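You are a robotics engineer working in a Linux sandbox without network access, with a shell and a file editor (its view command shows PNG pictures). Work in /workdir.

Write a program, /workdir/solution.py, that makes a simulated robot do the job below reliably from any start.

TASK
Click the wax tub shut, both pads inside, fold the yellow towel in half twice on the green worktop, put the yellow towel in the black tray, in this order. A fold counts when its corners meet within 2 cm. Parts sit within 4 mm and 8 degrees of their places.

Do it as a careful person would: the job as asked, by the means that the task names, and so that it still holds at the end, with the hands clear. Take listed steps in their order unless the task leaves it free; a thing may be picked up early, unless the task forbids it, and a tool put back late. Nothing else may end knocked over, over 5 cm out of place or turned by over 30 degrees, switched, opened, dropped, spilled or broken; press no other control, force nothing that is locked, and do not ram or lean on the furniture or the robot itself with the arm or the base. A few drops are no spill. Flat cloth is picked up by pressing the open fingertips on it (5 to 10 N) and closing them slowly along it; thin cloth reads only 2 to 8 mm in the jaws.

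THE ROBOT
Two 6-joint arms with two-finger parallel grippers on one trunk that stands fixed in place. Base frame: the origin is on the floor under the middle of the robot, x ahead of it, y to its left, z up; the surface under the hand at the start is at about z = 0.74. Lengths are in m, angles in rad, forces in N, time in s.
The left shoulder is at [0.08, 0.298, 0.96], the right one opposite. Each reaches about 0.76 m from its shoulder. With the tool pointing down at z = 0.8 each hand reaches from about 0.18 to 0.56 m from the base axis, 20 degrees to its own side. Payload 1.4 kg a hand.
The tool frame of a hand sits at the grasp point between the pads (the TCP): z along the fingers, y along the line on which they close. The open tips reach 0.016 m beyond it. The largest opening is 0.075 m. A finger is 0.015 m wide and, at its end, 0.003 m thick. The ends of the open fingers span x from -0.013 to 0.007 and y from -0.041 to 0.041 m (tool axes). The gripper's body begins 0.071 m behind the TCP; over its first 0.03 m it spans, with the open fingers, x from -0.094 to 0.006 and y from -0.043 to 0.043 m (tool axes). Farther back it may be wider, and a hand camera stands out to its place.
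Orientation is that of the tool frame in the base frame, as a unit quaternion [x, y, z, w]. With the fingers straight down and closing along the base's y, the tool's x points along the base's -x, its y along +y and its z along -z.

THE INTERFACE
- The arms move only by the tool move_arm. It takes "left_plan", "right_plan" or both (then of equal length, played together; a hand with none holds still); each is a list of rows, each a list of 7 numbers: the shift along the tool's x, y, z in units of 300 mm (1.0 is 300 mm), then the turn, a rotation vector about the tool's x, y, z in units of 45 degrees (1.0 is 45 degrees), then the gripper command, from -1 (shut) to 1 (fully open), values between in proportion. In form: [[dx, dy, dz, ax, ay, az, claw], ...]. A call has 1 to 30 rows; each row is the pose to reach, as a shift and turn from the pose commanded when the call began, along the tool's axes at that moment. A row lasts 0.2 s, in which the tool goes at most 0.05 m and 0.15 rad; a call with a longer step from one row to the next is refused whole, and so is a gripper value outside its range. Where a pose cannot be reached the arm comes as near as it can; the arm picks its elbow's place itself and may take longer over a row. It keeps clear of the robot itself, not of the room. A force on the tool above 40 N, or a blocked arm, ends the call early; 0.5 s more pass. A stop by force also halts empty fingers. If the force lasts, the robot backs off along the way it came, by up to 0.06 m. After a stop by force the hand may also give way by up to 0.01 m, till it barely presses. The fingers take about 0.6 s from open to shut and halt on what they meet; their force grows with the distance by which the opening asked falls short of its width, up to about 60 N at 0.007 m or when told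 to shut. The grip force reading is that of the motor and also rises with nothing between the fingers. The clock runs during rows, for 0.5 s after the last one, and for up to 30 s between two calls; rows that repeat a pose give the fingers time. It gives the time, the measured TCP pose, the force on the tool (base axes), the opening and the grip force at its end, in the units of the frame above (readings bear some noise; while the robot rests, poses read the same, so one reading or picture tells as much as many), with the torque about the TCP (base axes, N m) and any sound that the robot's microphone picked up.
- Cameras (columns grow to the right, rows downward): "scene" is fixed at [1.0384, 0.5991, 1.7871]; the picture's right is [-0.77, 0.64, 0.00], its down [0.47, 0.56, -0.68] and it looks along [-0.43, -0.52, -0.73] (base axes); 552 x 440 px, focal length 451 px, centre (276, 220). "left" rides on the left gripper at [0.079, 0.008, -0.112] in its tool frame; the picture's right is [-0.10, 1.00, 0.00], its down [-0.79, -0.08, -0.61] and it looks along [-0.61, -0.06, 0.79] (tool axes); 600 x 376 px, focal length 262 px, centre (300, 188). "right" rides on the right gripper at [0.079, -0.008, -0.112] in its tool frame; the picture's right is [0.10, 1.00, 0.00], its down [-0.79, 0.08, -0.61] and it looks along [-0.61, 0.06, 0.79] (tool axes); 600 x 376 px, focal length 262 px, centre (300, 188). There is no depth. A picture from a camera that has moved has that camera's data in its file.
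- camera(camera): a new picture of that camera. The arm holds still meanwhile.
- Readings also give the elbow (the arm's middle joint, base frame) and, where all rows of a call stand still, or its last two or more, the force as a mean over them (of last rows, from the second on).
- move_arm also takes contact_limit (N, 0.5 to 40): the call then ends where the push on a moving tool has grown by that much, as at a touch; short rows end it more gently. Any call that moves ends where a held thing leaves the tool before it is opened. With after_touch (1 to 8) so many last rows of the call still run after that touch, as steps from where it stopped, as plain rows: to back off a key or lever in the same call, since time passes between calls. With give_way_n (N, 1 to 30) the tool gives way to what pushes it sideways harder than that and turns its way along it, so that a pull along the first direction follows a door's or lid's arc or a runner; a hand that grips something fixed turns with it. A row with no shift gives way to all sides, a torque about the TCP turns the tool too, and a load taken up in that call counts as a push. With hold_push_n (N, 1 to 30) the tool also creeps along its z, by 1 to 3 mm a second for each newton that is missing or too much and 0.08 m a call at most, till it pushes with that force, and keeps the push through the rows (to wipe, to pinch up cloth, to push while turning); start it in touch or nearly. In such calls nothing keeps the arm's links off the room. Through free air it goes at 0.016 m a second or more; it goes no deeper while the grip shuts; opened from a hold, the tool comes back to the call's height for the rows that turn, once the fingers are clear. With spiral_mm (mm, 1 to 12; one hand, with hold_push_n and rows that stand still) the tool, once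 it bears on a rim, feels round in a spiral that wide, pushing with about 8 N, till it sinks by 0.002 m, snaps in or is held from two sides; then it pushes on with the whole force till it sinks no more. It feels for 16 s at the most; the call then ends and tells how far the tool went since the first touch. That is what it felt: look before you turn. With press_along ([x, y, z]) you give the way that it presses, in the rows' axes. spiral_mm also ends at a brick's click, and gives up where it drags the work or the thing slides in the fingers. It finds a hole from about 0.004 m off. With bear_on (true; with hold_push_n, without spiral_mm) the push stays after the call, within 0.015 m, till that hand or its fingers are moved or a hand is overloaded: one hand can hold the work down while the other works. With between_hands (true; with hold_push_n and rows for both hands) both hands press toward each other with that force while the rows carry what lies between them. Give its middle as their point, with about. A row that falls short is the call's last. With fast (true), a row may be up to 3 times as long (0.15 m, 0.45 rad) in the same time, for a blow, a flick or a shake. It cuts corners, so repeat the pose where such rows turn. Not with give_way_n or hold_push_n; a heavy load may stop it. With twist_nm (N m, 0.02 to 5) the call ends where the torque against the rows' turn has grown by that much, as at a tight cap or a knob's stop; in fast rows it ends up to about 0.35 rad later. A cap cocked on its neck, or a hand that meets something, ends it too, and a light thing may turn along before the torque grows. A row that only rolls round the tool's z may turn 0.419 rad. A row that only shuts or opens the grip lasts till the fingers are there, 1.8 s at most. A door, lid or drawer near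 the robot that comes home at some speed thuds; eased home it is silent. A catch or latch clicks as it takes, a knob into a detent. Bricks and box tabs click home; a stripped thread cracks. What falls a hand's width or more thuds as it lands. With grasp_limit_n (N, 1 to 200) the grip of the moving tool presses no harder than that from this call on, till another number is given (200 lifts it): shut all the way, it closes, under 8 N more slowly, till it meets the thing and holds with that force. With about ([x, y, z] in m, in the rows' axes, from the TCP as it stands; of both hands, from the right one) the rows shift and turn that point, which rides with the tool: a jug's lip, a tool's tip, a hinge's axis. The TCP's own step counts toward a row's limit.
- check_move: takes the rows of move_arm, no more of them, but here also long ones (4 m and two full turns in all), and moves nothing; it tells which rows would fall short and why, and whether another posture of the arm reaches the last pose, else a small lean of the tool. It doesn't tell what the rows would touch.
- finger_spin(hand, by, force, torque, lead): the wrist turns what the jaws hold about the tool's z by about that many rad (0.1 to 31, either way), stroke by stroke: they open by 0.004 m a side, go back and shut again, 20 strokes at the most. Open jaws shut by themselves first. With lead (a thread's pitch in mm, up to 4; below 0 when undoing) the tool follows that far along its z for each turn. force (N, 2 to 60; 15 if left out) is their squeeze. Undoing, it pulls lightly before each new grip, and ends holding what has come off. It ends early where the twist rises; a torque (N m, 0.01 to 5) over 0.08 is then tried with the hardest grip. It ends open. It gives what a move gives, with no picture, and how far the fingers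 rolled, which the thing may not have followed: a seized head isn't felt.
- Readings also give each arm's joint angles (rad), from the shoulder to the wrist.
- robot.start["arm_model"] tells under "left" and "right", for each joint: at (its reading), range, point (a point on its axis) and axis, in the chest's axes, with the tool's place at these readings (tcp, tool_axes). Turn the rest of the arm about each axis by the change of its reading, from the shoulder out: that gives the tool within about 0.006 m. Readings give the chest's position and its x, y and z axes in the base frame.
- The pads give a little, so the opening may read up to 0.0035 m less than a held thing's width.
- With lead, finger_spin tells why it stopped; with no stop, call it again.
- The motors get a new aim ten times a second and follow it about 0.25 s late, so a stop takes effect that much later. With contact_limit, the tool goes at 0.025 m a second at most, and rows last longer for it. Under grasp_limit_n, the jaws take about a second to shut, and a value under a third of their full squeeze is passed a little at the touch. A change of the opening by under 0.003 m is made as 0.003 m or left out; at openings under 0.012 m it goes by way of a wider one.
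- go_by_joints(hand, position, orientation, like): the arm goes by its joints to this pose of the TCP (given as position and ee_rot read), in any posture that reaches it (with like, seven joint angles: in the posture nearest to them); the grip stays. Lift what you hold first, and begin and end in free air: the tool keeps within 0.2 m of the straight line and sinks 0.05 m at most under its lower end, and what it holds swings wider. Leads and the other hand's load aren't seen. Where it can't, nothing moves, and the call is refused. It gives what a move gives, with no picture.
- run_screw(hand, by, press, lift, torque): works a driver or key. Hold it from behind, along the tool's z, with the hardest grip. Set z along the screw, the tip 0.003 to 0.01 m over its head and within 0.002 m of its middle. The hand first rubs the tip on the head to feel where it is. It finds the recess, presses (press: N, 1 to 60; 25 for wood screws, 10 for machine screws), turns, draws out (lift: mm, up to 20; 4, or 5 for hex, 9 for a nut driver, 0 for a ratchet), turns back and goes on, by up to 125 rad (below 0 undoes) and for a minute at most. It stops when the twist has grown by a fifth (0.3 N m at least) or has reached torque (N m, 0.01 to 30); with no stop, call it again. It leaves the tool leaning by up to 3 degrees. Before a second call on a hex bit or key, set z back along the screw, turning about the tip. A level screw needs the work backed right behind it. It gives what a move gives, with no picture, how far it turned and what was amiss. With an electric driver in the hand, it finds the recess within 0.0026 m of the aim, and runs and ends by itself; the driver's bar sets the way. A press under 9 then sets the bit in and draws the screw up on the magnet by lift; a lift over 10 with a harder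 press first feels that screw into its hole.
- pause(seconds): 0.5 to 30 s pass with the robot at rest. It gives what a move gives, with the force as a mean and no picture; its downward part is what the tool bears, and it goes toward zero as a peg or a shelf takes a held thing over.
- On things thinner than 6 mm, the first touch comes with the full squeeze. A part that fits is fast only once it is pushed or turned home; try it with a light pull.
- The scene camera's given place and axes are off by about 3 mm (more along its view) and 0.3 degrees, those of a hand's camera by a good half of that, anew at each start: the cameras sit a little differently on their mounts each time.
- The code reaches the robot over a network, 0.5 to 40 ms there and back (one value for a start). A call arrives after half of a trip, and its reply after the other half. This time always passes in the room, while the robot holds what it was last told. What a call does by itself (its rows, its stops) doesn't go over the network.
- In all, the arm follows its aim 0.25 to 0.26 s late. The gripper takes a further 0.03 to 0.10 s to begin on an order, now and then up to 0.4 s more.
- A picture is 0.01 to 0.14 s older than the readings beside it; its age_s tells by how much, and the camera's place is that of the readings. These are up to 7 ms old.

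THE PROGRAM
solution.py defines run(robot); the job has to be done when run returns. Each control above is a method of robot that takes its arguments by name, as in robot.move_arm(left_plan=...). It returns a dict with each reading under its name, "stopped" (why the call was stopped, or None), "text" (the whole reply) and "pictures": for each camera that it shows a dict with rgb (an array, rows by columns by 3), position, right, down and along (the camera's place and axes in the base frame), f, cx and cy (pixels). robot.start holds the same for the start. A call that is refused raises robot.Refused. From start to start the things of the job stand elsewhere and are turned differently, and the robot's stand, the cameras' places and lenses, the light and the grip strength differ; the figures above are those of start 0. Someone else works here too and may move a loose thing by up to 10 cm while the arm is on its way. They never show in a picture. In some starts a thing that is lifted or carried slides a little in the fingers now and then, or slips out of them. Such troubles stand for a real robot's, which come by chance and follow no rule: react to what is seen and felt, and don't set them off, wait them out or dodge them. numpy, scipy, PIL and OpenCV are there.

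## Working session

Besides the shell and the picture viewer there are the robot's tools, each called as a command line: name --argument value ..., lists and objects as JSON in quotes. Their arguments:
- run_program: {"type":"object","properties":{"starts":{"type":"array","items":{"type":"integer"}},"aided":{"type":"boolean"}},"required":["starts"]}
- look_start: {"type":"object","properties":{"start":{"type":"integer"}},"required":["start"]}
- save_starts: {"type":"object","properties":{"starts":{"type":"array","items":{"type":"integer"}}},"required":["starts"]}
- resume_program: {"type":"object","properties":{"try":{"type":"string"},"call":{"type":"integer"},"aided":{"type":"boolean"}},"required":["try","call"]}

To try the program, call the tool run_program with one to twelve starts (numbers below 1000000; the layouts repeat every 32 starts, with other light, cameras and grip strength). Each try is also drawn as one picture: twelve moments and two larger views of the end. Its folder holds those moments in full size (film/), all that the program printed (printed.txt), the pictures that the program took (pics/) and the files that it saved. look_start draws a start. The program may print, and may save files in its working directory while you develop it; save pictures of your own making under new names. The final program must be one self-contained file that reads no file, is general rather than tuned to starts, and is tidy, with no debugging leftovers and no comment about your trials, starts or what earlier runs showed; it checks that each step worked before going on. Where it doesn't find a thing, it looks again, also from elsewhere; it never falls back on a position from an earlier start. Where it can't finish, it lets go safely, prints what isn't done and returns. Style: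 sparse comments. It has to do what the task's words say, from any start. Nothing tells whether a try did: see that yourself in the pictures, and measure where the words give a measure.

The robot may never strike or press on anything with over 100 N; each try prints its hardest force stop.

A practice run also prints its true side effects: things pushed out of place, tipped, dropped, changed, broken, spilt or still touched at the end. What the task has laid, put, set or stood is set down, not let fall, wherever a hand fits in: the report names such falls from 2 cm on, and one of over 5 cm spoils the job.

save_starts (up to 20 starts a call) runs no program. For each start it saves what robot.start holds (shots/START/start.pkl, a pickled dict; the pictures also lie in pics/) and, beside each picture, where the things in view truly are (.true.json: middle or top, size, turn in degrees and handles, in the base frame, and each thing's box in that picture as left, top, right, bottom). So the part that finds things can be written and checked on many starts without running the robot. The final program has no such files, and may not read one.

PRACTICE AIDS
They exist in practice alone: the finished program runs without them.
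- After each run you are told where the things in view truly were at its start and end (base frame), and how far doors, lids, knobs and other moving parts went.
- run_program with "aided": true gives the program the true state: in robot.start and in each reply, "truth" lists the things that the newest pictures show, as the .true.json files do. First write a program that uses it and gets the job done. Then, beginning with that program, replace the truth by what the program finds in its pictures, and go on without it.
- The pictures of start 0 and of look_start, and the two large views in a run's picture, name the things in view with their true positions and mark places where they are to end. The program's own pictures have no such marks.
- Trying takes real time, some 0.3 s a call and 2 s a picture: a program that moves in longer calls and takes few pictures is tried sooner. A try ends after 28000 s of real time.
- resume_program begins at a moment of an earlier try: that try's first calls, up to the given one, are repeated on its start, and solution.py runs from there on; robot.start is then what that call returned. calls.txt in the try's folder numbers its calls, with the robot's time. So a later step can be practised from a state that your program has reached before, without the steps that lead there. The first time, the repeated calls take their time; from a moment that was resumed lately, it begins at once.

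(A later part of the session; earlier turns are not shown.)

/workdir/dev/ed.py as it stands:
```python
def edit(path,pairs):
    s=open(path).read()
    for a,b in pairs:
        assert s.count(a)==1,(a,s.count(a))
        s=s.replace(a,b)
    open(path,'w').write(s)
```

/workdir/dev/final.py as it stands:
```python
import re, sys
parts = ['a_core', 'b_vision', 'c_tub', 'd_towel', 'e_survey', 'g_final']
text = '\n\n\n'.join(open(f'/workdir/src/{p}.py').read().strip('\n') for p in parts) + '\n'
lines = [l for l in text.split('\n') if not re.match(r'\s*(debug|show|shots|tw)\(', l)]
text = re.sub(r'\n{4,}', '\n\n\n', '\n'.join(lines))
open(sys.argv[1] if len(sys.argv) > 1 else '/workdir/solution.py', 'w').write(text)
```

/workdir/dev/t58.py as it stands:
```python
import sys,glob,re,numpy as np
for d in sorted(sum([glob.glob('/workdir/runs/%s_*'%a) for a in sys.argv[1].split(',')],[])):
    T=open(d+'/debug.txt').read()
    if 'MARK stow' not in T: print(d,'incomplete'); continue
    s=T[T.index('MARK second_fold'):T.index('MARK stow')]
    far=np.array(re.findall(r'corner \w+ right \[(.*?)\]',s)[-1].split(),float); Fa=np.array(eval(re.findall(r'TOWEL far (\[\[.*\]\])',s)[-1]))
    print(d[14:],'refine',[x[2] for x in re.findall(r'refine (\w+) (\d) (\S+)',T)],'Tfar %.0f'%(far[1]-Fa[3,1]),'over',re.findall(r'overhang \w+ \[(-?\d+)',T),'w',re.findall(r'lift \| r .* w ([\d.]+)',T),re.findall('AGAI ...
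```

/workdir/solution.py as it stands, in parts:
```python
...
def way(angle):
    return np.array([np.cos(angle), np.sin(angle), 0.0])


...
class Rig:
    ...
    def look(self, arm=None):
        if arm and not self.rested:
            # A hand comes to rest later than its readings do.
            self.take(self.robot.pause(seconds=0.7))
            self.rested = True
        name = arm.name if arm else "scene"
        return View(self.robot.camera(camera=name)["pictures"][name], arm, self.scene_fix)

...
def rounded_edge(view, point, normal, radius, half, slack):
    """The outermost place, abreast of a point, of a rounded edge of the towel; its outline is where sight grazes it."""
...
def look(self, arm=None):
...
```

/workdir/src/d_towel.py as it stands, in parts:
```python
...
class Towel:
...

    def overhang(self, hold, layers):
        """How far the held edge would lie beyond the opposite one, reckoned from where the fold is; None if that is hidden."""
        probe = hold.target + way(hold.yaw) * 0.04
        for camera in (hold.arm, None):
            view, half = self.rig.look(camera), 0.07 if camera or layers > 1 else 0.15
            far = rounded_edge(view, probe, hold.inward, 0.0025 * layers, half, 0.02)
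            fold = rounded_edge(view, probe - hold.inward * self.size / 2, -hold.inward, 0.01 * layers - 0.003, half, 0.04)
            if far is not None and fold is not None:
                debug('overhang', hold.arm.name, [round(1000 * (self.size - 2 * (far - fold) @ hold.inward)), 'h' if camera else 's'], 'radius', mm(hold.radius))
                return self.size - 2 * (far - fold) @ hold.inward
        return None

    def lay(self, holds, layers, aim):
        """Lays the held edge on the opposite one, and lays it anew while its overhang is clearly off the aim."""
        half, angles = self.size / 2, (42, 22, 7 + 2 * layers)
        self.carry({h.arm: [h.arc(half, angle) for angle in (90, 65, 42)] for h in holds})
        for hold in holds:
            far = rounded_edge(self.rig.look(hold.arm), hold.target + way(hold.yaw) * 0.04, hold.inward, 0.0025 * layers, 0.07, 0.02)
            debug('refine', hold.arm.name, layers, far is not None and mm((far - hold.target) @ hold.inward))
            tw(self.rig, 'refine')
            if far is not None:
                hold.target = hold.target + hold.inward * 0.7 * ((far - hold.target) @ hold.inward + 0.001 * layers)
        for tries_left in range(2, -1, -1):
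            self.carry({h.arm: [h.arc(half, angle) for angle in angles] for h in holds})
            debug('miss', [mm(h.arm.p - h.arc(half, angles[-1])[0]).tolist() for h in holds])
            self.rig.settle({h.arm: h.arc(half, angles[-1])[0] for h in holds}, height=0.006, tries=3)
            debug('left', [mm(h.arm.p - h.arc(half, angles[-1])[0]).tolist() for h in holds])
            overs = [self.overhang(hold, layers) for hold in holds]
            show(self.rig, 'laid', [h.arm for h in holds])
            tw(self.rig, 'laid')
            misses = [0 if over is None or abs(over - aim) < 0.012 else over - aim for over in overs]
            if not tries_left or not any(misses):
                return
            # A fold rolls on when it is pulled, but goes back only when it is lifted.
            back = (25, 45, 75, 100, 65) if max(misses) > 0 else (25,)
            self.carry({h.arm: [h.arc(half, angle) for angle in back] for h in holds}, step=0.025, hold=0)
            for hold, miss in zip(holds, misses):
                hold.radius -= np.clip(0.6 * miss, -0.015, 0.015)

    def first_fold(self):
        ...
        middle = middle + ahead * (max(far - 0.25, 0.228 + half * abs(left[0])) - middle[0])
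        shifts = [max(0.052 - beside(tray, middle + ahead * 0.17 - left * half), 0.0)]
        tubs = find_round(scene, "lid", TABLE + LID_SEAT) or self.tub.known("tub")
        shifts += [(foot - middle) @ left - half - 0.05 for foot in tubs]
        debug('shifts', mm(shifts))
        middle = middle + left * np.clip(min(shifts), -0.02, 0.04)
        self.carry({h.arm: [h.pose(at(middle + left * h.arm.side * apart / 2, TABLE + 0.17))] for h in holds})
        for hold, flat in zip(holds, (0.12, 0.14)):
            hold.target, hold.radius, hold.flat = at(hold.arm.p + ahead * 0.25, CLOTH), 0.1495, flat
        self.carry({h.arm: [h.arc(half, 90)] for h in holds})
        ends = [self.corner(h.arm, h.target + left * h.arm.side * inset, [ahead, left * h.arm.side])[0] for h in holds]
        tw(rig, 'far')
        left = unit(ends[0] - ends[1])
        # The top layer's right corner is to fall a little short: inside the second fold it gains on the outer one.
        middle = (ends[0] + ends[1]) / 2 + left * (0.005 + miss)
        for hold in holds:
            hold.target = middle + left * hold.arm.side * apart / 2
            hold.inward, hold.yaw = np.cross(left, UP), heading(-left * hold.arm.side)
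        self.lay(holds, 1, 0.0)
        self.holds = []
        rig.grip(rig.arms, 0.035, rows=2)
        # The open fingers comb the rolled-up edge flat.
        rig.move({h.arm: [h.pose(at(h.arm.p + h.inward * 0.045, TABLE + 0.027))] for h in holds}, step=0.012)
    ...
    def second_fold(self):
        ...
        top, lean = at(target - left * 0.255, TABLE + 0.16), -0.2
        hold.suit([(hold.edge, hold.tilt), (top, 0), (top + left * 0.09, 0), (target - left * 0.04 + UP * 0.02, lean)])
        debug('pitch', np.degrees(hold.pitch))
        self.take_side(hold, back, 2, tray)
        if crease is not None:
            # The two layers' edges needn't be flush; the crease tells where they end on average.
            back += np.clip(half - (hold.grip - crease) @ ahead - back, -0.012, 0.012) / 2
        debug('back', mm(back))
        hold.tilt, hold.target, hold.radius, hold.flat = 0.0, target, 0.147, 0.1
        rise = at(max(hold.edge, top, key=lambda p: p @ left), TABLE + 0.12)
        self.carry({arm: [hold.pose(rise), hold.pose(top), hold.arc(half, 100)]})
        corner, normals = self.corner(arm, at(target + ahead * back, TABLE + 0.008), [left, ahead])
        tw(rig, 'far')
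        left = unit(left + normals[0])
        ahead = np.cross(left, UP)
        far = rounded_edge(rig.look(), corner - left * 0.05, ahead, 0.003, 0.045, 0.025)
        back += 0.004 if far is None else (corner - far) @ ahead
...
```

run_program --starts '[602,603,604,605,606,607,584,598,600,608,609,610]' --aided true

```text
start 602: the program ran to its end; ended at 153 s after 133 calls; force stops 0; side effects: none; picture: runs/161_start602/film.png
truly, at the start (base frame, m): wax tub middle [0.566, 0.531, 0.772], turned 18.0 degrees; wax pad middle [0.427, 0.481, 0.748], turned -167.0 degrees; wax pad middle [0.462, 0.326, 0.748], turned 41.0 degrees; tub lid middle [0.329, 0.576, 0.747], turned -132.0 degrees; yellow towel middle [0.452, 0.058, 0.744], its own corners [[0.253, 0.202, 0.744], [0.298, -0.138, 0.743], [0.653, -0.095, 0.745], [0.604, 0.258, 0.744]], 98% lying open; green worktop top [0.552, 0.05, 0.74], turned -90.0 degrees; black tray top [0.41, -0.3, 0.744], turned -90.0 degrees; black tray middle [0.41, -0.3, 0.76], turned -90.0 degrees
truly, at the end (base frame, m): wax tub middle [0.566, 0.531, 0.772], turned 18.0 degrees; wax pad middle [0.427, 0.481, 0.748], turned -167.0 degrees; wax pad middle [0.462, 0.326, 0.748], turned 41.0 degrees; tub lid middle [0.329, 0.576, 0.747], turned -132.0 degrees; yellow towel middle [0.41, -0.312, 0.756], its own corners [[0.479, -0.22, 0.752], [0.486, -0.211, 0.752], [0.488, -0.221, 0.763], [0.481, -0.22, 0.747]], 26% lying open; green worktop top [0.552, 0.05, 0.74], turned -90.0 degrees; black tray top [0.41, -0.3, 0.744], turned -90.0 degrees; black tray middle [0.41, -0.3, 0.76], turned -90.0 degrees

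start 603: the program ran to its end; ended at 148 s after 132 calls; force stops 0; side effects: none; picture: runs/161_start603/film.png
truly, at the start (base frame, m): wax tub middle [0.435, 0.223, 0.772], turned -26.0 degrees; wax pad middle [0.321, 0.062, 0.748], turned -19.0 degrees; wax pad middle [0.578, 0.117, 0.748], turned -74.0 degrees; tub lid middle [0.398, 0.321, 0.747], turned 70.0 degrees; yellow towel middle [0.509, -0.138, 0.744], its own corners [[0.297, -0.015, 0.744], [0.376, -0.349, 0.743], [0.724, -0.269, 0.745], [0.639, 0.076, 0.744]], 98% lying open; green worktop top [0.552, -0.15, 0.74], turned -90.0 degrees; black tray top [0.41, -0.5, 0.744], turned -90.0 degrees; red tray middle [0.31, 0.76, 0.753], turned -90.0 degrees; black tray middle [0.41, -0.5, 0.76], turned -90.0 degrees
truly, at the end (base frame, m): wax tub middle [0.435, 0.223, 0.772], turned -26.0 degrees; wax pad middle [0.321, 0.062, 0.748], turned -19.0 degrees; wax pad middle [0.578, 0.117, 0.748], turned -74.0 degrees; tub lid middle [0.398, 0.321, 0.747], turned 70.0 degrees; yellow towel middle [0.408, -0.504, 0.756], its own corners [[0.481, -0.408, 0.752], [0.483, -0.407, 0.758], [0.488, -0.418, 0.764], [0.483, -0.409, 0.747]], 26% lying open; green worktop top [0.552, -0.15, 0.74], turned -90.0 degrees; black tray top [0.41, -0.5, 0.744], turned -90.0 degrees; black tray middle [0.41, -0.5, 0.76], turned -90.0 degrees

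start 604: the program ran to its end; ended at 154 s after 134 calls; force stops 0; side effects: none; picture: runs/161_start604/film.png
truly, at the start (base frame, m): wax tub middle [0.417, 0.42, 0.772], turned 35.0 degrees; wax pad middle [0.484, 0.191, 0.748], turned 110.0 degrees; wax pad middle [0.418, 0.279, 0.748], turned -163.0 degrees; tub lid middle [0.345, 0.186, 0.747], turned -46.0 degrees; yellow towel middle [0.435, -0.071, 0.744], its own corners [[0.223, 0.053, 0.744], [0.301, -0.281, 0.743], [0.649, -0.204, 0.745], [0.566, 0.142, 0.744]], 98% lying open; green worktop top [0.552, -0.1, 0.74], turned -90.0 degrees; black tray top [0.41, -0.45, 0.744], turned -90.0 degrees
truly, at the end (base frame, m): wax tub middle [0.417, 0.42, 0.772], turned 35.0 degrees; wax pad middle [0.484, 0.191, 0.748], turned 110.0 degrees; wax pad middle [0.418, 0.279, 0.748], turned -163.0 degrees; tub lid middle [0.345, 0.186, 0.747], turned -46.0 degrees; yellow towel middle [0.418, -0.463, 0.756], its own corners [[0.5, -0.379, 0.752], [0.496, -0.365, 0.751], [0.501, -0.379, 0.764], [0.498, -0.374, 0.747]], 26% lying open; green worktop top [0.552, -0.1, 0.74], turned -90.0 degrees; black tray top [0.41, -0.45, 0.744], turned -90.0 degrees; black tray middle [0.41, -0.45, 0.76], turned -90.0 degrees

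start 605: the program ran to its end; ended at 161 s after 137 calls; force stops 0; side effects: none; picture: runs/161_start605/film.png
truly, at the start (base frame, m): wax tub middle [0.272, 0.275, 0.772], turned 92.0 degrees; wax pad middle [0.361, 0.343, 0.748], turned -69.0 degrees; wax pad middle [0.405, 0.44, 0.748], turned 161.0 degrees; tub lid middle [0.303, 0.457, 0.747], turned -2.0 degrees; yellow towel middle [0.467, 0.083, 0.744], its own corners [[0.27, 0.229, 0.744], [0.311, -0.111, 0.743], [0.666, -0.072, 0.745], [0.621, 0.281, 0.744]], 98% lying open; green worktop top [0.502, 0.05, 0.74], turned -90.0 degrees; black tray top [0.36, -0.3, 0.744], turned -90.0 degrees; black tray middle [0.36, -0.3, 0.76], turned -90.0 degrees
truly, at the end (base frame, m): wax tub middle [0.272, 0.275, 0.772], turned 92.0 degrees; wax pad middle [0.361, 0.343, 0.748], turned -69.0 degrees; wax pad middle [0.405, 0.44, 0.748], turned 161.0 degrees; tub lid middle [0.303, 0.457, 0.747], turned -2.0 degrees; yellow towel middle [0.363, -0.309, 0.756], its own corners [[0.441, -0.22, 0.752], [0.444, -0.21, 0.753], [0.446, -0.22, 0.764], [0.439, -0.222, 0.747]], 26% lying open; green worktop top [0.502, 0.05, 0.74], turned -90.0 degrees; black tray top [0.36, -0.3, 0.744], turned -90.0 degrees; black tray middle [0.36, -0.3, 0.76], turned -90.0 degrees

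start 606: the program ran to its end; ended at 144 s after 131 calls; force stops 0; side effects: none; picture: runs/161_start606/film.png
truly, at the start (base frame, m): wax tub middle [0.39, 0.443, 0.772], turned 144.0 degrees; wax pad middle [0.443, 0.244, 0.748], turned -154.0 degrees; wax pad middle [0.509, 0.466, 0.748], turned -168.0 degrees; tub lid middle [0.354, 0.268, 0.747], turned 89.0 degrees; yellow towel middle [0.463, 0.004, 0.744], its own corners [[0.264, 0.147, 0.744], [0.31, -0.193, 0.743], [0.664, -0.148, 0.745], [0.613, 0.205, 0.744]], 98% lying open; green worktop top [0.552, 0.0, 0.74], turned -90.0 degrees; black tray top [0.41, -0.35, 0.744], turned -90.0 degrees; black tray middle [0.41, -0.35, 0.76], turned -90.0 degrees
truly, at the end (base frame, m): wax tub middle [0.39, 0.443, 0.772], turned 144.0 degrees; wax pad middle [0.443, 0.244, 0.748], turned -154.0 degrees; wax pad middle [0.509, 0.466, 0.748], turned -168.0 degrees; tub lid middle [0.354, 0.268, 0.747], turned 89.0 degrees; yellow towel middle [0.412, -0.357, 0.756], its own corners [[0.488, -0.265, 0.752], [0.489, -0.257, 0.756], [0.494, -0.27, 0.764], [0.488, -0.267, 0.747]], 27% lying open; green worktop top [0.552, 0.0, 0.74], turned -90.0 degrees; black tray top [0.41, -0.35, 0.744], turned -90.0 degrees; black tray middle [0.41, -0.35, 0.76], turned -90.0 degrees

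start 607: the program ran to its end; ended at 158 s after 136 calls; force stops 0; side effects: none; picture: runs/161_start607/film.png
truly, at the start (base frame, m): wax tub middle [0.368, 0.225, 0.772], turned -10.0 degrees; wax pad middle [0.62, 0.329, 0.748], turned -20.0 degrees; wax pad middle [0.517, 0.229, 0.748], turned 91.0 degrees; tub lid middle [0.566, 0.424, 0.747], turned 30.0 degrees; yellow towel middle [0.558, -0.002, 0.744], its own corners [[0.361, 0.144, 0.744], [0.402, -0.197, 0.743], [0.757, -0.157, 0.745], [0.711, 0.196, 0.744]], 98% lying open; green worktop top [0.652, -0.05, 0.74], turned -90.0 degrees; black tray top [0.51, -0.4, 0.744], turned -90.0 degrees
truly, at the end (base frame, m): wax tub middle [0.368, 0.225, 0.772], turned -10.0 degrees; wax pad middle [0.62, 0.329, 0.748], turned -20.0 degrees; wax pad middle [0.517, 0.229, 0.748], turned 91.0 degrees; tub lid middle [0.566, 0.424, 0.747], turned 30.0 degrees; yellow towel middle [0.513, -0.408, 0.756], its own corners [[0.591, -0.318, 0.752], [0.59, -0.309, 0.756], [0.595, -0.32, 0.764], [0.592, -0.321, 0.747]], 26% lying open; green worktop top [0.652, -0.05, 0.74], turned -90.0 degrees; black tray top [0.51, -0.4, 0.744], turned -90.0 degrees; black tray middle [0.51, -0.4, 0.76], turned -90.0 degrees

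start 584: the program ran to its end; ended at 148 s after 134 calls; force stops 0; side effects: none; picture: runs/161_start584/film.png
truly, at the start (base frame, m): wax tub middle [0.557, 0.339, 0.772], turned 72.0 degrees; wax pad middle [0.404, 0.113, 0.748], turned 67.0 degrees; wax pad middle [0.491, 0.164, 0.748], turned -9.0 degrees; tub lid middle [0.35, 0.249, 0.747], turned 66.0 degrees; yellow towel middle [0.513, -0.146, 0.744], its own corners [[0.32, 0.005, 0.744], [0.352, -0.336, 0.743], [0.708, -0.306, 0.745], [0.672, 0.048, 0.744]], 97% lying open; green worktop top [0.602, -0.15, 0.74], turned -90.0 degrees; black tray top [0.46, -0.5, 0.744], turned -90.0 degrees
truly, at the end (base frame, m): wax tub middle [0.557, 0.339, 0.772], turned 72.0 degrees; wax pad middle [0.404, 0.113, 0.748], turned 67.0 degrees; wax pad middle [0.491, 0.164, 0.748], turned -9.0 degrees; tub lid middle [0.35, 0.249, 0.747], turned 66.0 degrees; yellow towel middle [0.467, -0.511, 0.756], its own corners [[0.549, -0.427, 0.752], [0.545, -0.412, 0.754], [0.551, -0.428, 0.763], [0.547, -0.421, 0.747]], 27% lying open; green worktop top [0.602, -0.15, 0.74], turned -90.0 degrees; black tray top [0.46, -0.5, 0.744], turned -90.0 degrees; black tray middle [0.46, -0.5, 0.76], turned -90.0 degrees

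start 598: the program ran to its end; ended at 168 s after 138 calls; force stops 0; side effects: none; picture: runs/161_start598/film.png
truly, at the start (base frame, m): wax tub middle [0.308, 0.513, 0.772], turned -179.0 degrees; wax pad middle [0.348, 0.246, 0.748], turned 36.0 degrees; wax pad middle [0.491, 0.424, 0.748], turned 131.0 degrees; tub lid middle [0.335, 0.374, 0.747], turned -47.0 degrees; yellow towel middle [0.431, 0.003, 0.744], its own corners [[0.233, 0.148, 0.744], [0.276, -0.192, 0.743], [0.631, -0.151, 0.745], [0.584, 0.202, 0.744]], 98% lying open; green worktop top [0.502, 0.0, 0.74], turned -90.0 degrees; black tray top [0.36, -0.35, 0.744], turned -90.0 degrees; black tray middle [0.36, -0.35, 0.76], turned -90.0 degrees
truly, at the end (base frame, m): wax tub middle [0.308, 0.513, 0.772], turned -179.0 degrees; wax pad middle [0.348, 0.246, 0.748], turned 36.0 degrees; wax pad middle [0.491, 0.424, 0.748], turned 131.0 degrees; tub lid middle [0.335, 0.374, 0.747], turned -47.0 degrees; yellow towel middle [0.362, -0.356, 0.756], its own corners [[0.441, -0.263, 0.753], [0.436, -0.261, 0.758], [0.446, -0.271, 0.763], [0.441, -0.261, 0.747]], 26% lying open; green worktop top [0.502, 0.0, 0.74], turned -90.0 degrees; black tray top [0.36, -0.35, 0.744], turned -90.0 degrees; black tray middle [0.36, -0.35, 0.76], turned -90.0 degrees

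start 600: the program ran to its end; ended at 148 s after 134 calls; force stops 0; side effects: none; picture: runs/161_start600/film.png
truly, at the start (base frame, m): wax tub middle [0.499, 0.211, 0.772], turned -107.0 degrees; wax pad middle [0.4, 0.306, 0.748], turned -57.0 degrees; wax pad middle [0.279, 0.285, 0.748], turned 52.0 degrees; tub lid middle [0.35, 0.464, 0.747], turned 10.0 degrees; yellow towel middle [0.448, -0.032, 0.744], its own corners [[0.25, 0.113, 0.744], [0.293, -0.227, 0.743], [0.647, -0.186, 0.745], [0.601, 0.167, 0.744]], 98% lying open; green worktop top [0.552, -0.05, 0.74], turned -90.0 degrees; black tray top [0.41, -0.4, 0.744], turned -90.0 degrees; black tray middle [0.41, -0.4, 0.76], turned -90.0 degrees
truly, at the end (base frame, m): wax tub middle [0.499, 0.211, 0.772], turned -107.0 degrees; wax pad middle [0.4, 0.306, 0.748], turned -57.0 degrees; wax pad middle [0.279, 0.285, 0.748], turned 52.0 degrees; tub lid middle [0.35, 0.464, 0.747], turned 10.0 degrees; yellow towel middle [0.414, -0.413, 0.756], its own corners [[0.494, -0.325, 0.752], [0.487, -0.308, 0.756], [0.492, -0.323, 0.763], [0.491, -0.322, 0.747]], 26% lying open; green worktop top [0.552, -0.05, 0.74], turned -90.0 degrees; black tray top [0.41, -0.4, 0.744], turned -90.0 degrees; black tray middle [0.41, -0.4, 0.76], turned -90.0 degrees

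start 608: the program ran to its end; ended at 157 s after 134 calls; force stops 0; side effects: none; picture: runs/161_start608/film.png
truly, at the start (base frame, m): wax tub middle [0.521, 0.421, 0.772], turned -122.0 degrees; wax pad middle [0.546, 0.19, 0.748], turned -23.0 degrees; wax pad middle [0.328, 0.356, 0.748], turned 1.0 degrees; tub lid middle [0.442, 0.222, 0.747], turned 128.0 degrees; yellow towel middle [0.498, -0.047, 0.744], its own corners [[0.304, 0.104, 0.744], [0.338, -0.238, 0.743], [0.693, -0.206, 0.745], [0.656, 0.147, 0.744]], 97% lying open; green worktop top [0.602, -0.05, 0.74], turned -90.0 degrees; black tray top [0.46, -0.4, 0.744], turned -90.0 degrees
truly, at the end (base frame, m): wax tub middle [0.521, 0.421, 0.772], turned -122.0 degrees; wax pad middle [0.546, 0.19, 0.748], turned -23.0 degrees; wax pad middle [0.328, 0.356, 0.748], turned 1.0 degrees; tub lid middle [0.442, 0.222, 0.747], turned 128.0 degrees; yellow towel middle [0.467, -0.405, 0.756], its own corners [[0.542, -0.308, 0.752], [0.546, -0.304, 0.755], [0.545, -0.321, 0.767], [0.539, -0.311, 0.747]], 27% lying open; green worktop top [0.602, -0.05, 0.74], turned -90.0 degrees; black tray top [0.46, -0.4, 0.744], turned -90.0 degrees; black tray middle [0.46, -0.4, 0.76], turned -90.0 degrees

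start 609: the program ran to its end; ended at 171 s after 142 calls; force stops 0; side effects: none; picture: runs/161_start609/film.png
truly, at the start (base frame, m): wax tub middle [0.474, 0.49, 0.772], turned -164.0 degrees; wax pad middle [0.36, 0.364, 0.748], turned -97.0 degrees; wax pad middle [0.516, 0.244, 0.748], turned 112.0 degrees; tub lid middle [0.497, 0.383, 0.747], turned -170.0 degrees; yellow towel middle [0.548, 0.026, 0.744], its own corners [[0.344, 0.162, 0.744], [0.402, -0.176, 0.743], [0.754, -0.119, 0.745], [0.692, 0.231, 0.744]], 98% lying open; green worktop top [0.652, 0.0, 0.74], turned -90.0 degrees; black tray top [0.51, -0.35, 0.744], turned -90.0 degrees
truly, at the end (base frame, m): wax tub middle [0.474, 0.49, 0.772], turned -164.0 degrees; wax pad middle [0.36, 0.364, 0.748], turned -97.0 degrees; wax pad middle [0.516, 0.244, 0.748], turned 112.0 degrees; tub lid middle [0.497, 0.383, 0.747], turned -170.0 degrees; yellow towel middle [0.509, -0.355, 0.756], its own corners [[0.578, -0.255, 0.753], [0.572, -0.248, 0.757], [0.578, -0.261, 0.764], [0.579, -0.256, 0.747]], 26% lying open; green worktop top [0.652, 0.0, 0.74], turned -90.0 degrees; black tray top [0.51, -0.35, 0.744], turned -90.0 degrees; black tray middle [0.51, -0.35, 0.76], turned -90.0 degrees

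start 610: the program ran to its end; ended at 147 s after 132 calls; force stops 0; side effects: none; picture: runs/161_start610/film.png
truly, at the start (base frame, m): wax tub middle [0.426, 0.425, 0.772], turned 135.0 degrees; wax pad middle [0.539, 0.415, 0.748], turned 43.0 degrees; wax pad middle [0.638, 0.208, 0.748], turned -52.0 degrees; tub lid middle [0.418, 0.275, 0.747], turned 55.0 degrees; yellow towel middle [0.516, -0.048, 0.744], its own corners [[0.322, 0.102, 0.744], [0.357, -0.24, 0.743], [0.712, -0.206, 0.745], [0.673, 0.147, 0.744]], 98% lying open; green worktop top [0.602, -0.05, 0.74], turned -90.0 degrees; black tray top [0.46, -0.4, 0.744], turned -90.0 degrees
truly, at the end (base frame, m): wax tub middle [0.426, 0.425, 0.772], turned 135.0 degrees; wax pad middle [0.539, 0.415, 0.748], turned 43.0 degrees; wax pad middle [0.638, 0.208, 0.748], turned -52.0 degrees; tub lid middle [0.418, 0.275, 0.747], turned 55.0 degrees; yellow towel middle [0.461, -0.404, 0.756], its own corners [[0.537, -0.309, 0.752], [0.53, -0.302, 0.758], [0.536, -0.315, 0.765], [0.535, -0.309, 0.747]], 26% lying open; green worktop top [0.602, -0.05, 0.74], turned -90.0 degrees; black tray top [0.46, -0.4, 0.744], turned -90.0 degrees; black tray middle [0.46, -0.4, 0.76], turned -90.0 degrees
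```

```bash
cd /workdir && python3 dev/t42.py 161 12; python3 dev/t58.py 161
```

```text
                Ax1   Ay1   Bx1   By1   Ax2   Ay2   Bx2   By2   Cx2   Cy2    Ax    Ay    Bx    By    Cx    Cy    m1    m2    mS  m2_3  mS_3
 12 over 20: [0 0 0 2 1]
161_start600      1    -0     1     9     2    -0    -3    11    -4     2     3    -3    -4    14     1    -1     9    13    18    17    19
161_start584     -0    -2    -1     9     2    -1    -4     9    -1    -4     2    -6    -2     9     4    -7     9    14    17    19    19
161_start608      3    -0     8    16     2    -0     9     4    -7    -2     3     3     7     7     6   -10    18    17    17    21    23
161_start604      1    -0     2    11     1    -0    -3    10    -3    -2     2    -5    -2     9     3    -5    11    12    15    18    20
161_start609     -0    -2     4    12     1    -2    -5     4    -6    -5    -1     1    -7     8    -1    -5    12     9    14    20    18
161_start610      2    -4    -0    10     2    -3    -4     1    -3    -8     2     0    -5     7     1    -6    10     9    14    22    19
161_start598     -0    -2    -5    13     1    -2    -7     1    -3    -5     0    -2    -5     0     5   -10    14     8    14    17    20
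161_start606      0     0     2    13     0     0     3     2    -1    -4     0     2     1    10     6    -3    13     7    14    19    18
161_start605      2     5     9    17     1     4     4     7    -2     2     2     2     5    12     7     2    19     8    13    18    18
161_start603     -4     1    -2    15    -4     1    -6     0    -0    -6    -2     1     0     2     5    -9    15     9    12    20    20
161_start607     -1     2     3    13     0     2    -0     5    -2    -1    -1     3    -2    12     3     1    13     6    12    17    17
161_start602     -7     4     8    15    -5     6     4     5    -2     0    -2     0     5     9     7    -1    17     9    11    18    17
mean           -0.4   0.1   2.4  12.7   0.2   0.3  -1.1   4.9  -2.8  -2.7   0.7  -0.3  -0.8   8.2   3.9  -4.5  13.4  10.0  14.4  18.9  19.1
sd              2.7   2.5   4.1   2.6   2.2   2.5   4.6   3.6   2.0   3.0   1.8   2.9   4.3   3.8   2.5   4.0   3.3   3.1   2.1   1.4   1.5
161_start584 refine ['4.0', '-1.3', '-6.8'] Tfar 8 over ['0', '4', '28', '14'] w ['7.3', '14.3'] []
161_start598 refine ['2.7', '3.6', '-3.7'] Tfar 1 over ['1', '-4', '23'] w ['6.9', '12.9'] []
161_start600 refine ['1.1', '3.3', '-8.3'] Tfar 11 over ['5', '2', '11'] w ['7.0', '13.0'] []
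161_start602 refine ['4.8', '3.3', '1.5'] Tfar 6 over ['-2', '-2', '14'] w ['6.1', '13.3'] []
161_start603 refine ['3.5', '3.0', '-2.3'] Tfar 2 over ['1', '-4', '15'] w ['6.4', '12.5'] []
161_start604 refine ['5.0', '2.2', '2.0'] Tfar 1 over ['6', '6', '13'] w ['7.3', '12.4'] []
161_start605 refine ['3.7', '0.7', '-1.0'] Tfar 8 over ['5', '3', '19'] w ['5.3', '12.9'] []
161_start606 refine ['3.4', '2.3', '-3.9'] Tfar 7 over ['0', '2', '13'] w ['6.3', '13.5'] []
161_start607 refine ['3.9', '1.1', '-0.6'] Tfar 5 over ['0', '1', '9'] w ['6.8', '12.6'] []
161_start608 refine ['2.0', '1.8', '-0.5'] Tfar 4 over ['-2', '8', '16'] w ['6.8', '12.0'] []
161_start609 refine ['2.1', '4.8', '-2.9'] Tfar 2 over ['-2', '-3', '25'] w ['6.5', '12.6'] []
161_start610 refine ['-0.6', '2.8', '-5.3'] Tfar 2 over ['-1', '-3', '8'] w ['6.2', '13.0'] []
```

```bash
cd /workdir && python3 - <<'E'
exec(open('dev/ed.py').read())
edit('src/d_towel.py',[("""    def overhang(self, hold, layers):
""","""    def far_edge(self, hold, layers, view, half=0.07):
        return rounded_edge(view, hold.target + way(hold.yaw) * 0.04, hold.inward, 0.0025 * layers, half, 0.02)

    def overhang(self, hold, layers):
"""),
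("""        probe = hold.target + way(hold.yaw) * 0.04
""","""        probe = hold.target + way(hold.yaw) * 0.04 - hold.inward * self.size / 2
"""),
("""            far = rounded_edge(view, probe, hold.inward, 0.0025 * layers, half, 0.02)
            fold = rounded_edge(view, probe - hold.inward * self.size / 2, -hold.inward, 0.01 * layers - 0.003, half, 0.04)
""","""            far = self.far_edge(hold, layers, view, half)
            fold = rounded_edge(view, probe, -hold.inward, 0.01 * layers - 0.003, half, 0.04)
"""),
("""            far = rounded_edge(self.rig.look(hold.arm), hold.target + way(hold.yaw) * 0.04, hold.inward, 0.0025 * layers, 0.07, 0.02)
""","""            far = self.far_edge(hold, layers, self.rig.look(hold.arm))
"""),
("""((far - hold.target) @ hold.inward + 0.001 * layers)""","""((far - hold.target) @ hold.inward)"""),
("0.1495, flat","0.149, flat"),("0.147, 0.1","0.1485, 0.1"),("left * (0.005 + miss)","left * (0.004 + miss)"),
])
E
python3 dev/final.py; grep -nE "debug|P\.get|truth|show\(|shots\(|open\(|tw\(" solution.py; python3 -m py_compile solution.py; awk 'length>140' solution.py; python3 -m pyflakes solution.py 2>&1 | head; wc -l solution.py; cp solution.py dev/final_v13.py; rm -rf dev/src_v13; cp -r src dev/src_v13; sed -n '/def far_edge/,/def first_fold/p' solution.py
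```

```text
python3.13: No module named pyflakes
1442 solution.py
    def far_edge(self, hold, layers, view, half=0.07):
        return rounded_edge(view, hold.target + way(hold.yaw) * 0.04, hold.inward, 0.0025 * layers, half, 0.02)

    def overhang(self, hold, layers):
        """How far the held edge would lie beyond the opposite one, reckoned from where the fold is; None if that is hidden."""
        probe = hold.target + way(hold.yaw) * 0.04 - hold.inward * self.size / 2
        for camera in (hold.arm, None):
            view, half = self.rig.look(camera), 0.07 if camera or layers > 1 else 0.15
            far = self.far_edge(hold, layers, view, half)
            fold = rounded_edge(view, probe, -hold.inward, 0.01 * layers - 0.003, half, 0.04)
            if far is not None and fold is not None:
                return self.size - 2 * (far - fold) @ hold.inward
        return None

    def lay(self, holds, layers, aim):
        """Lays the held edge on the opposite one, and lays it anew while its overhang is clearly off the aim."""
        half, angles = self.size / 2, (42, 22, 7 + 2 * layers)
        self.carry({h.arm: [h.arc(half, angle) for angle in (90, 65, 42)] for h in holds})
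        for hold in holds:
            far = self.far_edge(hold, layers, self.rig.look(hold.arm))
            if far is not None:
                hold.target = hold.target + hold.inward * 0.7 * ((far - hold.target) @ hold.inward)
        for tries_left in range(2, -1, -1):
            self.carry({h.arm: [h.arc(half, angle) for angle in angles] for h in holds})
            self.rig.settle({h.arm: h.arc(half, angles[-1])[0] for h in holds}, height=0.006, tries=3)
            overs = [self.overhang(hold, layers) for hold in holds]
            misses = [0 if over is None or abs(over - aim) < 0.012 else over - aim for over in overs]
            if not tries_left or not any(misses):
                return
            # A fold rolls on when it is pulled, but goes back only when it is lifted.
            back = (25, 45, 75, 100, 65) if max(misses) > 0 else (25,)
            self.carry({h.arm: [h.arc(half, angle) for angle in back] for h in holds}, step=0.025, hold=0)
            for hold, miss in zip(holds, misses):
                hold.radius -= np.clip(0.6 * miss, -0.015, 0.015)

    def first_fold(self):
```

run_program --starts '[1108,1109,1110,1111,1112,1113,1114,1115,1116,1117,1118,1119]'

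```text
start 1108: the program ran to its end; ended at 287 s after 265 calls; force stops 0; side effects: none; picture: runs/162_start1108/film.png
truly, at the start (base frame, m): wax tub middle [0.352, 0.288, 0.772], turned -43.0 degrees; wax pad middle [0.306, 0.179, 0.748], turned -144.0 degrees; wax pad middle [0.528, 0.341, 0.748], turned 2.0 degrees; tub lid middle [0.339, 0.379, 0.747], turned -93.0 degrees; yellow towel middle [0.458, -0.028, 0.744], its own corners [[0.264, 0.123, 0.744], [0.298, -0.219, 0.743], [0.653, -0.187, 0.745], [0.616, 0.167, 0.744]], 97% lying open; green worktop top [0.552, -0.05, 0.74], turned -90.0 degrees; black tray top [0.41, -0.4, 0.744], turned -90.0 degrees; black tray middle [0.41, -0.4, 0.76], turned -90.0 degrees
truly, at the end (base frame, m): wax tub middle [0.352, 0.287, 0.772], turned -43.0 degrees; tub lid middle [0.352, 0.287, 0.799], turned -112.0 degrees; yellow towel middle [0.412, -0.408, 0.756], its own corners [[0.49, -0.317, 0.752], [0.487, -0.306, 0.755], [0.492, -0.32, 0.764], [0.489, -0.32, 0.747]], 26% lying open; green worktop top [0.552, -0.05, 0.74], turned -90.0 degrees; black tray top [0.41, -0.4, 0.744], turned -90.0 degrees; black tray middle [0.41, -0.4, 0.76], turned -90.0 degrees

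start 1109: the program ran to its end; ended at 314 s after 298 calls; force stops 0; side effects: none; picture: runs/162_start1109/film.png
truly, at the start (base frame, m): wax tub middle [0.29, 0.226, 0.772], turned -106.0 degrees; wax pad middle [0.328, 0.371, 0.748], turned -167.0 degrees; wax pad middle [0.631, 0.326, 0.748], turned -173.0 degrees; tub lid middle [0.398, 0.267, 0.747], turned -28.0 degrees; yellow towel middle [0.456, -0.043, 0.744], its own corners [[0.256, 0.098, 0.744], [0.305, -0.241, 0.743], [0.659, -0.193, 0.745], [0.605, 0.159, 0.744]], 98% lying open; green worktop top [0.552, -0.05, 0.74], turned -90.0 degrees; black tray top [0.41, -0.4, 0.744], turned -90.0 degrees
truly, at the end (base frame, m): wax tub middle [0.324, 0.271, 0.772], turned -110.0 degrees; tub lid middle [0.324, 0.271, 0.799], turned -29.0 degrees; yellow towel middle [0.415, -0.41, 0.756], its own corners [[0.497, -0.324, 0.752], [0.493, -0.313, 0.75], [0.499, -0.327, 0.765], [0.492, -0.319, 0.748]], 27% lying open; green worktop top [0.552, -0.05, 0.74], turned -90.0 degrees; black tray top [0.41, -0.4, 0.744], turned -90.0 degrees; black tray middle [0.41, -0.4, 0.76], turned -90.0 degrees

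start 1110: the program ran to its end; ended at 398 s after 393 calls; force stops 0; side effects: none; picture: runs/162_start1110/film.png
truly, at the start (base frame, m): wax tub middle [0.308, 0.513, 0.772], turned -179.0 degrees; wax pad middle [0.348, 0.246, 0.748], turned 36.0 degrees; wax pad middle [0.491, 0.424, 0.748], turned 131.0 degrees; tub lid middle [0.335, 0.374, 0.747], turned -47.0 degrees; yellow towel middle [0.431, 0.003, 0.744], its own corners [[0.233, 0.148, 0.744], [0.276, -0.192, 0.743], [0.631, -0.151, 0.745], [0.584, 0.202, 0.744]], 98% lying open; green worktop top [0.502, 0.0, 0.74], turned -90.0 degrees; black tray top [0.36, -0.35, 0.744], turned -90.0 degrees; black tray middle [0.36, -0.35, 0.76], turned -90.0 degrees
truly, at the end (base frame, m): wax tub middle [0.308, 0.512, 0.772], turned -178.0 degrees; tub lid middle [0.308, 0.512, 0.799], turned -16.0 degrees; yellow towel middle [0.369, -0.357, 0.756], its own corners [[0.445, -0.263, 0.752], [0.442, -0.255, 0.757], [0.449, -0.271, 0.764], [0.444, -0.263, 0.747]], 26% lying open; green worktop top [0.502, 0.0, 0.74], turned -90.0 degrees; black tray top [0.36, -0.35, 0.744], turned -90.0 degrees; black tray middle [0.36, -0.35, 0.76], turned -90.0 degrees

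start 1111: the program ran to its end; ended at 312 s after 302 calls; force stops 0; side effects: none; picture: runs/162_start1111/film.png
truly, at the start (base frame, m): wax tub middle [0.305, 0.269, 0.772], turned 70.0 degrees; wax pad middle [0.513, 0.287, 0.748], turned 16.0 degrees; wax pad middle [0.473, 0.436, 0.748], turned 115.0 degrees; tub lid middle [0.309, 0.426, 0.747], turned -157.0 degrees; yellow towel middle [0.521, 0.004, 0.744], its own corners [[0.313, 0.134, 0.744], [0.381, -0.202, 0.743], [0.731, -0.135, 0.745], [0.659, 0.213, 0.744]], 98% lying open; green worktop top [0.552, 0.0, 0.74], turned -90.0 degrees; black tray top [0.41, -0.35, 0.744], turned -90.0 degrees; black tray middle [0.41, -0.35, 0.76], turned -90.0 degrees
truly, at the end (base frame, m): wax tub middle [0.304, 0.27, 0.772], turned 70.0 degrees; tub lid middle [0.304, 0.27, 0.799], turned 168.0 degrees; yellow towel middle [0.413, -0.354, 0.756], its own corners [[0.49, -0.257, 0.752], [0.487, -0.253, 0.757], [0.494, -0.269, 0.763], [0.49, -0.26, 0.747]], 26% lying open; green worktop top [0.552, 0.0, 0.74], turned -90.0 degrees; black tray top [0.41, -0.35, 0.744], turned -90.0 degrees; black tray middle [0.41, -0.35, 0.76], turned -90.0 degrees

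start 1112: the program ran to its end; ended at 277 s after 261 calls; force stops 0; side effects: none; picture: runs/162_start1112/film.png
truly, at the start (base frame, m): wax tub middle [0.499, 0.211, 0.772], turned -107.0 degrees; wax pad middle [0.4, 0.306, 0.748], turned -57.0 degrees; wax pad middle [0.279, 0.285, 0.748], turned 52.0 degrees; tub lid middle [0.35, 0.464, 0.747], turned 10.0 degrees; yellow towel middle [0.448, -0.032, 0.744], its own corners [[0.251, 0.113, 0.744], [0.293, -0.227, 0.743], [0.647, -0.186, 0.745], [0.601, 0.167, 0.744]], 98% lying open; green worktop top [0.552, -0.05, 0.74], turned -90.0 degrees; black tray top [0.41, -0.4, 0.744], turned -90.0 degrees; black tray middle [0.41, -0.4, 0.76], turned -90.0 degrees
truly, at the end (base frame, m): wax tub middle [0.497, 0.211, 0.772], turned -107.0 degrees; tub lid middle [0.497, 0.211, 0.799], turned 8.0 degrees; yellow towel middle [0.411, -0.408, 0.756], its own corners [[0.492, -0.319, 0.752], [0.486, -0.309, 0.756], [0.49, -0.321, 0.765], [0.494, -0.321, 0.747]], 26% lying open; green worktop top [0.552, -0.05, 0.74], turned -90.0 degrees; black tray top [0.41, -0.4, 0.744], turned -90.0 degrees; black tray middle [0.41, -0.4, 0.76], turned -90.0 degrees

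start 1113: the program ran to its end; ended at 273 s after 266 calls; force stops 0; side effects: none; picture: runs/162_start1113/film.png
truly, at the start (base frame, m): wax tub middle [0.28, 0.436, 0.772], turned 178.0 degrees; wax pad middle [0.26, 0.353, 0.748], turned -156.0 degrees; wax pad middle [0.464, 0.279, 0.748], turned 74.0 degrees; tub lid middle [0.328, 0.258, 0.747], turned -83.0 degrees; yellow towel middle [0.516, -0.026, 0.744], its own corners [[0.319, 0.12, 0.744], [0.36, -0.22, 0.743], [0.715, -0.181, 0.745], [0.67, 0.172, 0.744]], 97% lying open; green worktop top [0.552, -0.05, 0.74], turned -90.0 degrees; black tray top [0.41, -0.4, 0.744], turned -90.0 degrees
truly, at the end (base frame, m): wax tub middle [0.278, 0.436, 0.772], turned 178.0 degrees; tub lid middle [0.278, 0.436, 0.799], turned -42.0 degrees; yellow towel middle [0.41, -0.409, 0.756], its own corners [[0.487, -0.323, 0.752], [0.488, -0.31, 0.754], [0.49, -0.32, 0.764], [0.487, -0.319, 0.747]], 26% lying open; green worktop top [0.552, -0.05, 0.74], turned -90.0 degrees; black tray top [0.41, -0.4, 0.744], turned -90.0 degrees; black tray middle [0.41, -0.4, 0.76], turned -90.0 degrees

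start 1114: the program ran to its end; ended at 281 s after 243 calls; force stops 0; side effects: none; picture: runs/162_start1114/film.png
truly, at the start (base frame, m): wax tub middle [0.566, 0.531, 0.772], turned 18.0 degrees; wax pad middle [0.428, 0.481, 0.748], turned -167.0 degrees; wax pad middle [0.462, 0.326, 0.748], turned 41.0 degrees; tub lid middle [0.33, 0.576, 0.747], turned -132.0 degrees; yellow towel middle [0.452, 0.058, 0.744], its own corners [[0.254, 0.202, 0.744], [0.298, -0.138, 0.743], [0.652, -0.095, 0.745], [0.604, 0.258, 0.744]], 98% lying open; green worktop top [0.552, 0.05, 0.74], turned -90.0 degrees; black tray top [0.41, -0.3, 0.744], turned -90.0 degrees; black tray middle [0.41, -0.3, 0.76], turned -90.0 degrees
truly, at the end (base frame, m): wax tub middle [0.569, 0.522, 0.772], turned 19.0 degrees; tub lid middle [0.569, 0.522, 0.799], turned -154.0 degrees; yellow towel middle [0.409, -0.307, 0.756], its own corners [[0.479, -0.214, 0.752], [0.485, -0.204, 0.752], [0.487, -0.216, 0.763], [0.478, -0.215, 0.747]], 27% lying open; green worktop top [0.552, 0.05, 0.74], turned -90.0 degrees; black tray top [0.41, -0.3, 0.744], turned -90.0 degrees; black tray middle [0.41, -0.3, 0.76], turned -90.0 degrees

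start 1115: the program ran to its end; ended at 522 s after 296 calls; force stops 14, the hardest at 45 N; side effects: none; picture: runs/162_start1115/film.png
truly, at the start (base frame, m): wax tub middle [0.435, 0.223, 0.772], turned -26.0 degrees; wax pad middle [0.321, 0.062, 0.748], turned -19.0 degrees; wax pad middle [0.578, 0.117, 0.748], turned -74.0 degrees; tub lid middle [0.398, 0.321, 0.747], turned 70.0 degrees; yellow towel middle [0.509, -0.138, 0.744], its own corners [[0.297, -0.015, 0.744], [0.376, -0.349, 0.743], [0.724, -0.269, 0.745], [0.639, 0.076, 0.744]], 98% lying open; green worktop top [0.552, -0.15, 0.74], turned -90.0 degrees; black tray top [0.41, -0.5, 0.744], turned -90.0 degrees
truly, at the end (base frame, m): wax tub middle [0.498, 0.098, 0.772], turned -132.0 degrees; tub lid middle [0.498, 0.098, 0.799], turned -74.0 degrees; yellow towel middle [0.509, -0.138, 0.744], its own corners [[0.297, -0.015, 0.744], [0.376, -0.349, 0.743], [0.724, -0.269, 0.745], [0.639, 0.076, 0.744]], 98% lying open; green worktop top [0.552, -0.15, 0.74], turned -90.0 degrees; black tray top [0.41, -0.5, 0.744], turned -90.0 degrees; black tray middle [0.41, -0.5, 0.76], turned -90.0 degrees
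Not done: shutting the tub on both pads, the first fold, the second fold, laying the towel in the tray (there is no bare place to set a thing down).

start 1116: the program ran to its end; ended at 269 s after 236 calls; force stops 0; side effects: none; picture: runs/162_start1116/film.png
truly, at the start (base frame, m): wax tub middle [0.417, 0.42, 0.772], turned 35.0 degrees; wax pad middle [0.484, 0.191, 0.748], turned 110.0 degrees; wax pad middle [0.418, 0.279, 0.748], turned -163.0 degrees; tub lid middle [0.345, 0.186, 0.747], turned -46.0 degrees; yellow towel middle [0.435, -0.071, 0.744], its own corners [[0.223, 0.053, 0.744], [0.301, -0.281, 0.743], [0.649, -0.204, 0.745], [0.566, 0.142, 0.744]], 98% lying open; green worktop top [0.552, -0.1, 0.74], turned -90.0 degrees; black tray top [0.41, -0.45, 0.744], turned -90.0 degrees
truly, at the end (base frame, m): wax tub middle [0.417, 0.421, 0.772], turned 35.0 degrees; tub lid middle [0.417, 0.421, 0.799], turned -5.0 degrees; yellow towel middle [0.412, -0.457, 0.756], its own corners [[0.492, -0.364, 0.753], [0.479, -0.351, 0.754], [0.486, -0.368, 0.763], [0.492, -0.365, 0.747]], 27% lying open; green worktop top [0.552, -0.1, 0.74], turned -90.0 degrees; black tray top [0.41, -0.45, 0.744], turned -90.0 degrees; black tray middle [0.41, -0.45, 0.76], turned -90.0 degrees

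start 1117: the program ran to its end; ended at 274 s after 265 calls; force stops 0; side effects: none; picture: runs/162_start1117/film.png
truly, at the start (base frame, m): wax tub middle [0.272, 0.275, 0.772], turned 92.0 degrees; wax pad middle [0.361, 0.343, 0.748], turned -69.0 degrees; wax pad middle [0.405, 0.44, 0.748], turned 161.0 degrees; tub lid middle [0.303, 0.457, 0.747], turned -2.0 degrees; yellow towel middle [0.467, 0.083, 0.744], its own corners [[0.27, 0.229, 0.744], [0.311, -0.111, 0.743], [0.666, -0.072, 0.745], [0.621, 0.281, 0.744]], 98% lying open; green worktop top [0.502, 0.05, 0.74], turned -90.0 degrees; black tray top [0.36, -0.3, 0.744], turned -90.0 degrees; black tray middle [0.36, -0.3, 0.76], turned -90.0 degrees
truly, at the end (base frame, m): wax tub middle [0.271, 0.276, 0.772], turned 91.0 degrees; tub lid middle [0.271, 0.276, 0.799], turned -41.0 degrees; yellow towel middle [0.367, -0.304, 0.756], its own corners [[0.452, -0.217, 0.752], [0.449, -0.207, 0.756], [0.447, -0.221, 0.765], [0.45, -0.221, 0.747]], 26% lying open; green worktop top [0.502, 0.05, 0.74], turned -90.0 degrees; black tray top [0.36, -0.3, 0.744], turned -90.0 degrees; black tray middle [0.36, -0.3, 0.76], turned -90.0 degrees

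start 1118: the program ran to its end; ended at 262 s after 232 calls; force stops 0; side effects: none; picture: runs/162_start1118/film.png
truly, at the start (base frame, m): wax tub middle [0.39, 0.443, 0.772], turned 144.0 degrees; wax pad middle [0.443, 0.243, 0.748], turned -154.0 degrees; wax pad middle [0.509, 0.465, 0.748], turned -168.0 degrees; tub lid middle [0.354, 0.268, 0.747], turned 89.0 degrees; yellow towel middle [0.463, 0.004, 0.744], its own corners [[0.264, 0.147, 0.744], [0.31, -0.193, 0.743], [0.664, -0.148, 0.745], [0.614, 0.204, 0.744]], 98% lying open; green worktop top [0.552, 0.0, 0.74], turned -90.0 degrees; black tray top [0.41, -0.35, 0.744], turned -90.0 degrees; black tray middle [0.41, -0.35, 0.76], turned -90.0 degrees
truly, at the end (base frame, m): wax tub middle [0.387, 0.443, 0.772], turned 150.0 degrees; tub lid middle [0.387, 0.443, 0.799], turned 124.0 degrees; yellow towel middle [0.414, -0.363, 0.756], its own corners [[0.49, -0.272, 0.752], [0.484, -0.257, 0.754], [0.488, -0.269, 0.764], [0.487, -0.272, 0.747]], 26% lying open; green worktop top [0.552, 0.0, 0.74], turned -90.0 degrees; black tray top [0.41, -0.35, 0.744], turned -90.0 degrees; black tray middle [0.41, -0.35, 0.76], turned -90.0 degrees

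start 1119: the program ran to its end; ended at 409 s after 346 calls; force stops 0; side effects: none; picture: runs/162_start1119/film.png
truly, at the start (base frame, m): wax tub middle [0.368, 0.225, 0.772], turned -10.0 degrees; wax pad middle [0.62, 0.329, 0.748], turned -20.0 degrees; wax pad middle [0.517, 0.229, 0.748], turned 91.0 degrees; tub lid middle [0.566, 0.424, 0.747], turned 30.0 degrees; yellow towel middle [0.558, -0.002, 0.744], its own corners [[0.361, 0.144, 0.744], [0.402, -0.197, 0.743], [0.757, -0.157, 0.745], [0.711, 0.196, 0.744]], 98% lying open; green worktop top [0.652, -0.05, 0.74], turned -90.0 degrees; black tray top [0.51, -0.4, 0.744], turned -90.0 degrees
truly, at the end (base frame, m): wax tub middle [0.367, 0.225, 0.772], turned -11.0 degrees; tub lid middle [0.367, 0.225, 0.799], turned -48.0 degrees; yellow towel middle [0.511, -0.409, 0.756], its own corners [[0.588, -0.314, 0.753], [0.581, -0.31, 0.761], [0.591, -0.322, 0.764], [0.59, -0.314, 0.747]], 26% lying open; green worktop top [0.652, -0.05, 0.74], turned -90.0 degrees; black tray top [0.51, -0.4, 0.744], turned -90.0 degrees; black tray middle [0.51, -0.4, 0.76], turned -90.0 degrees
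```

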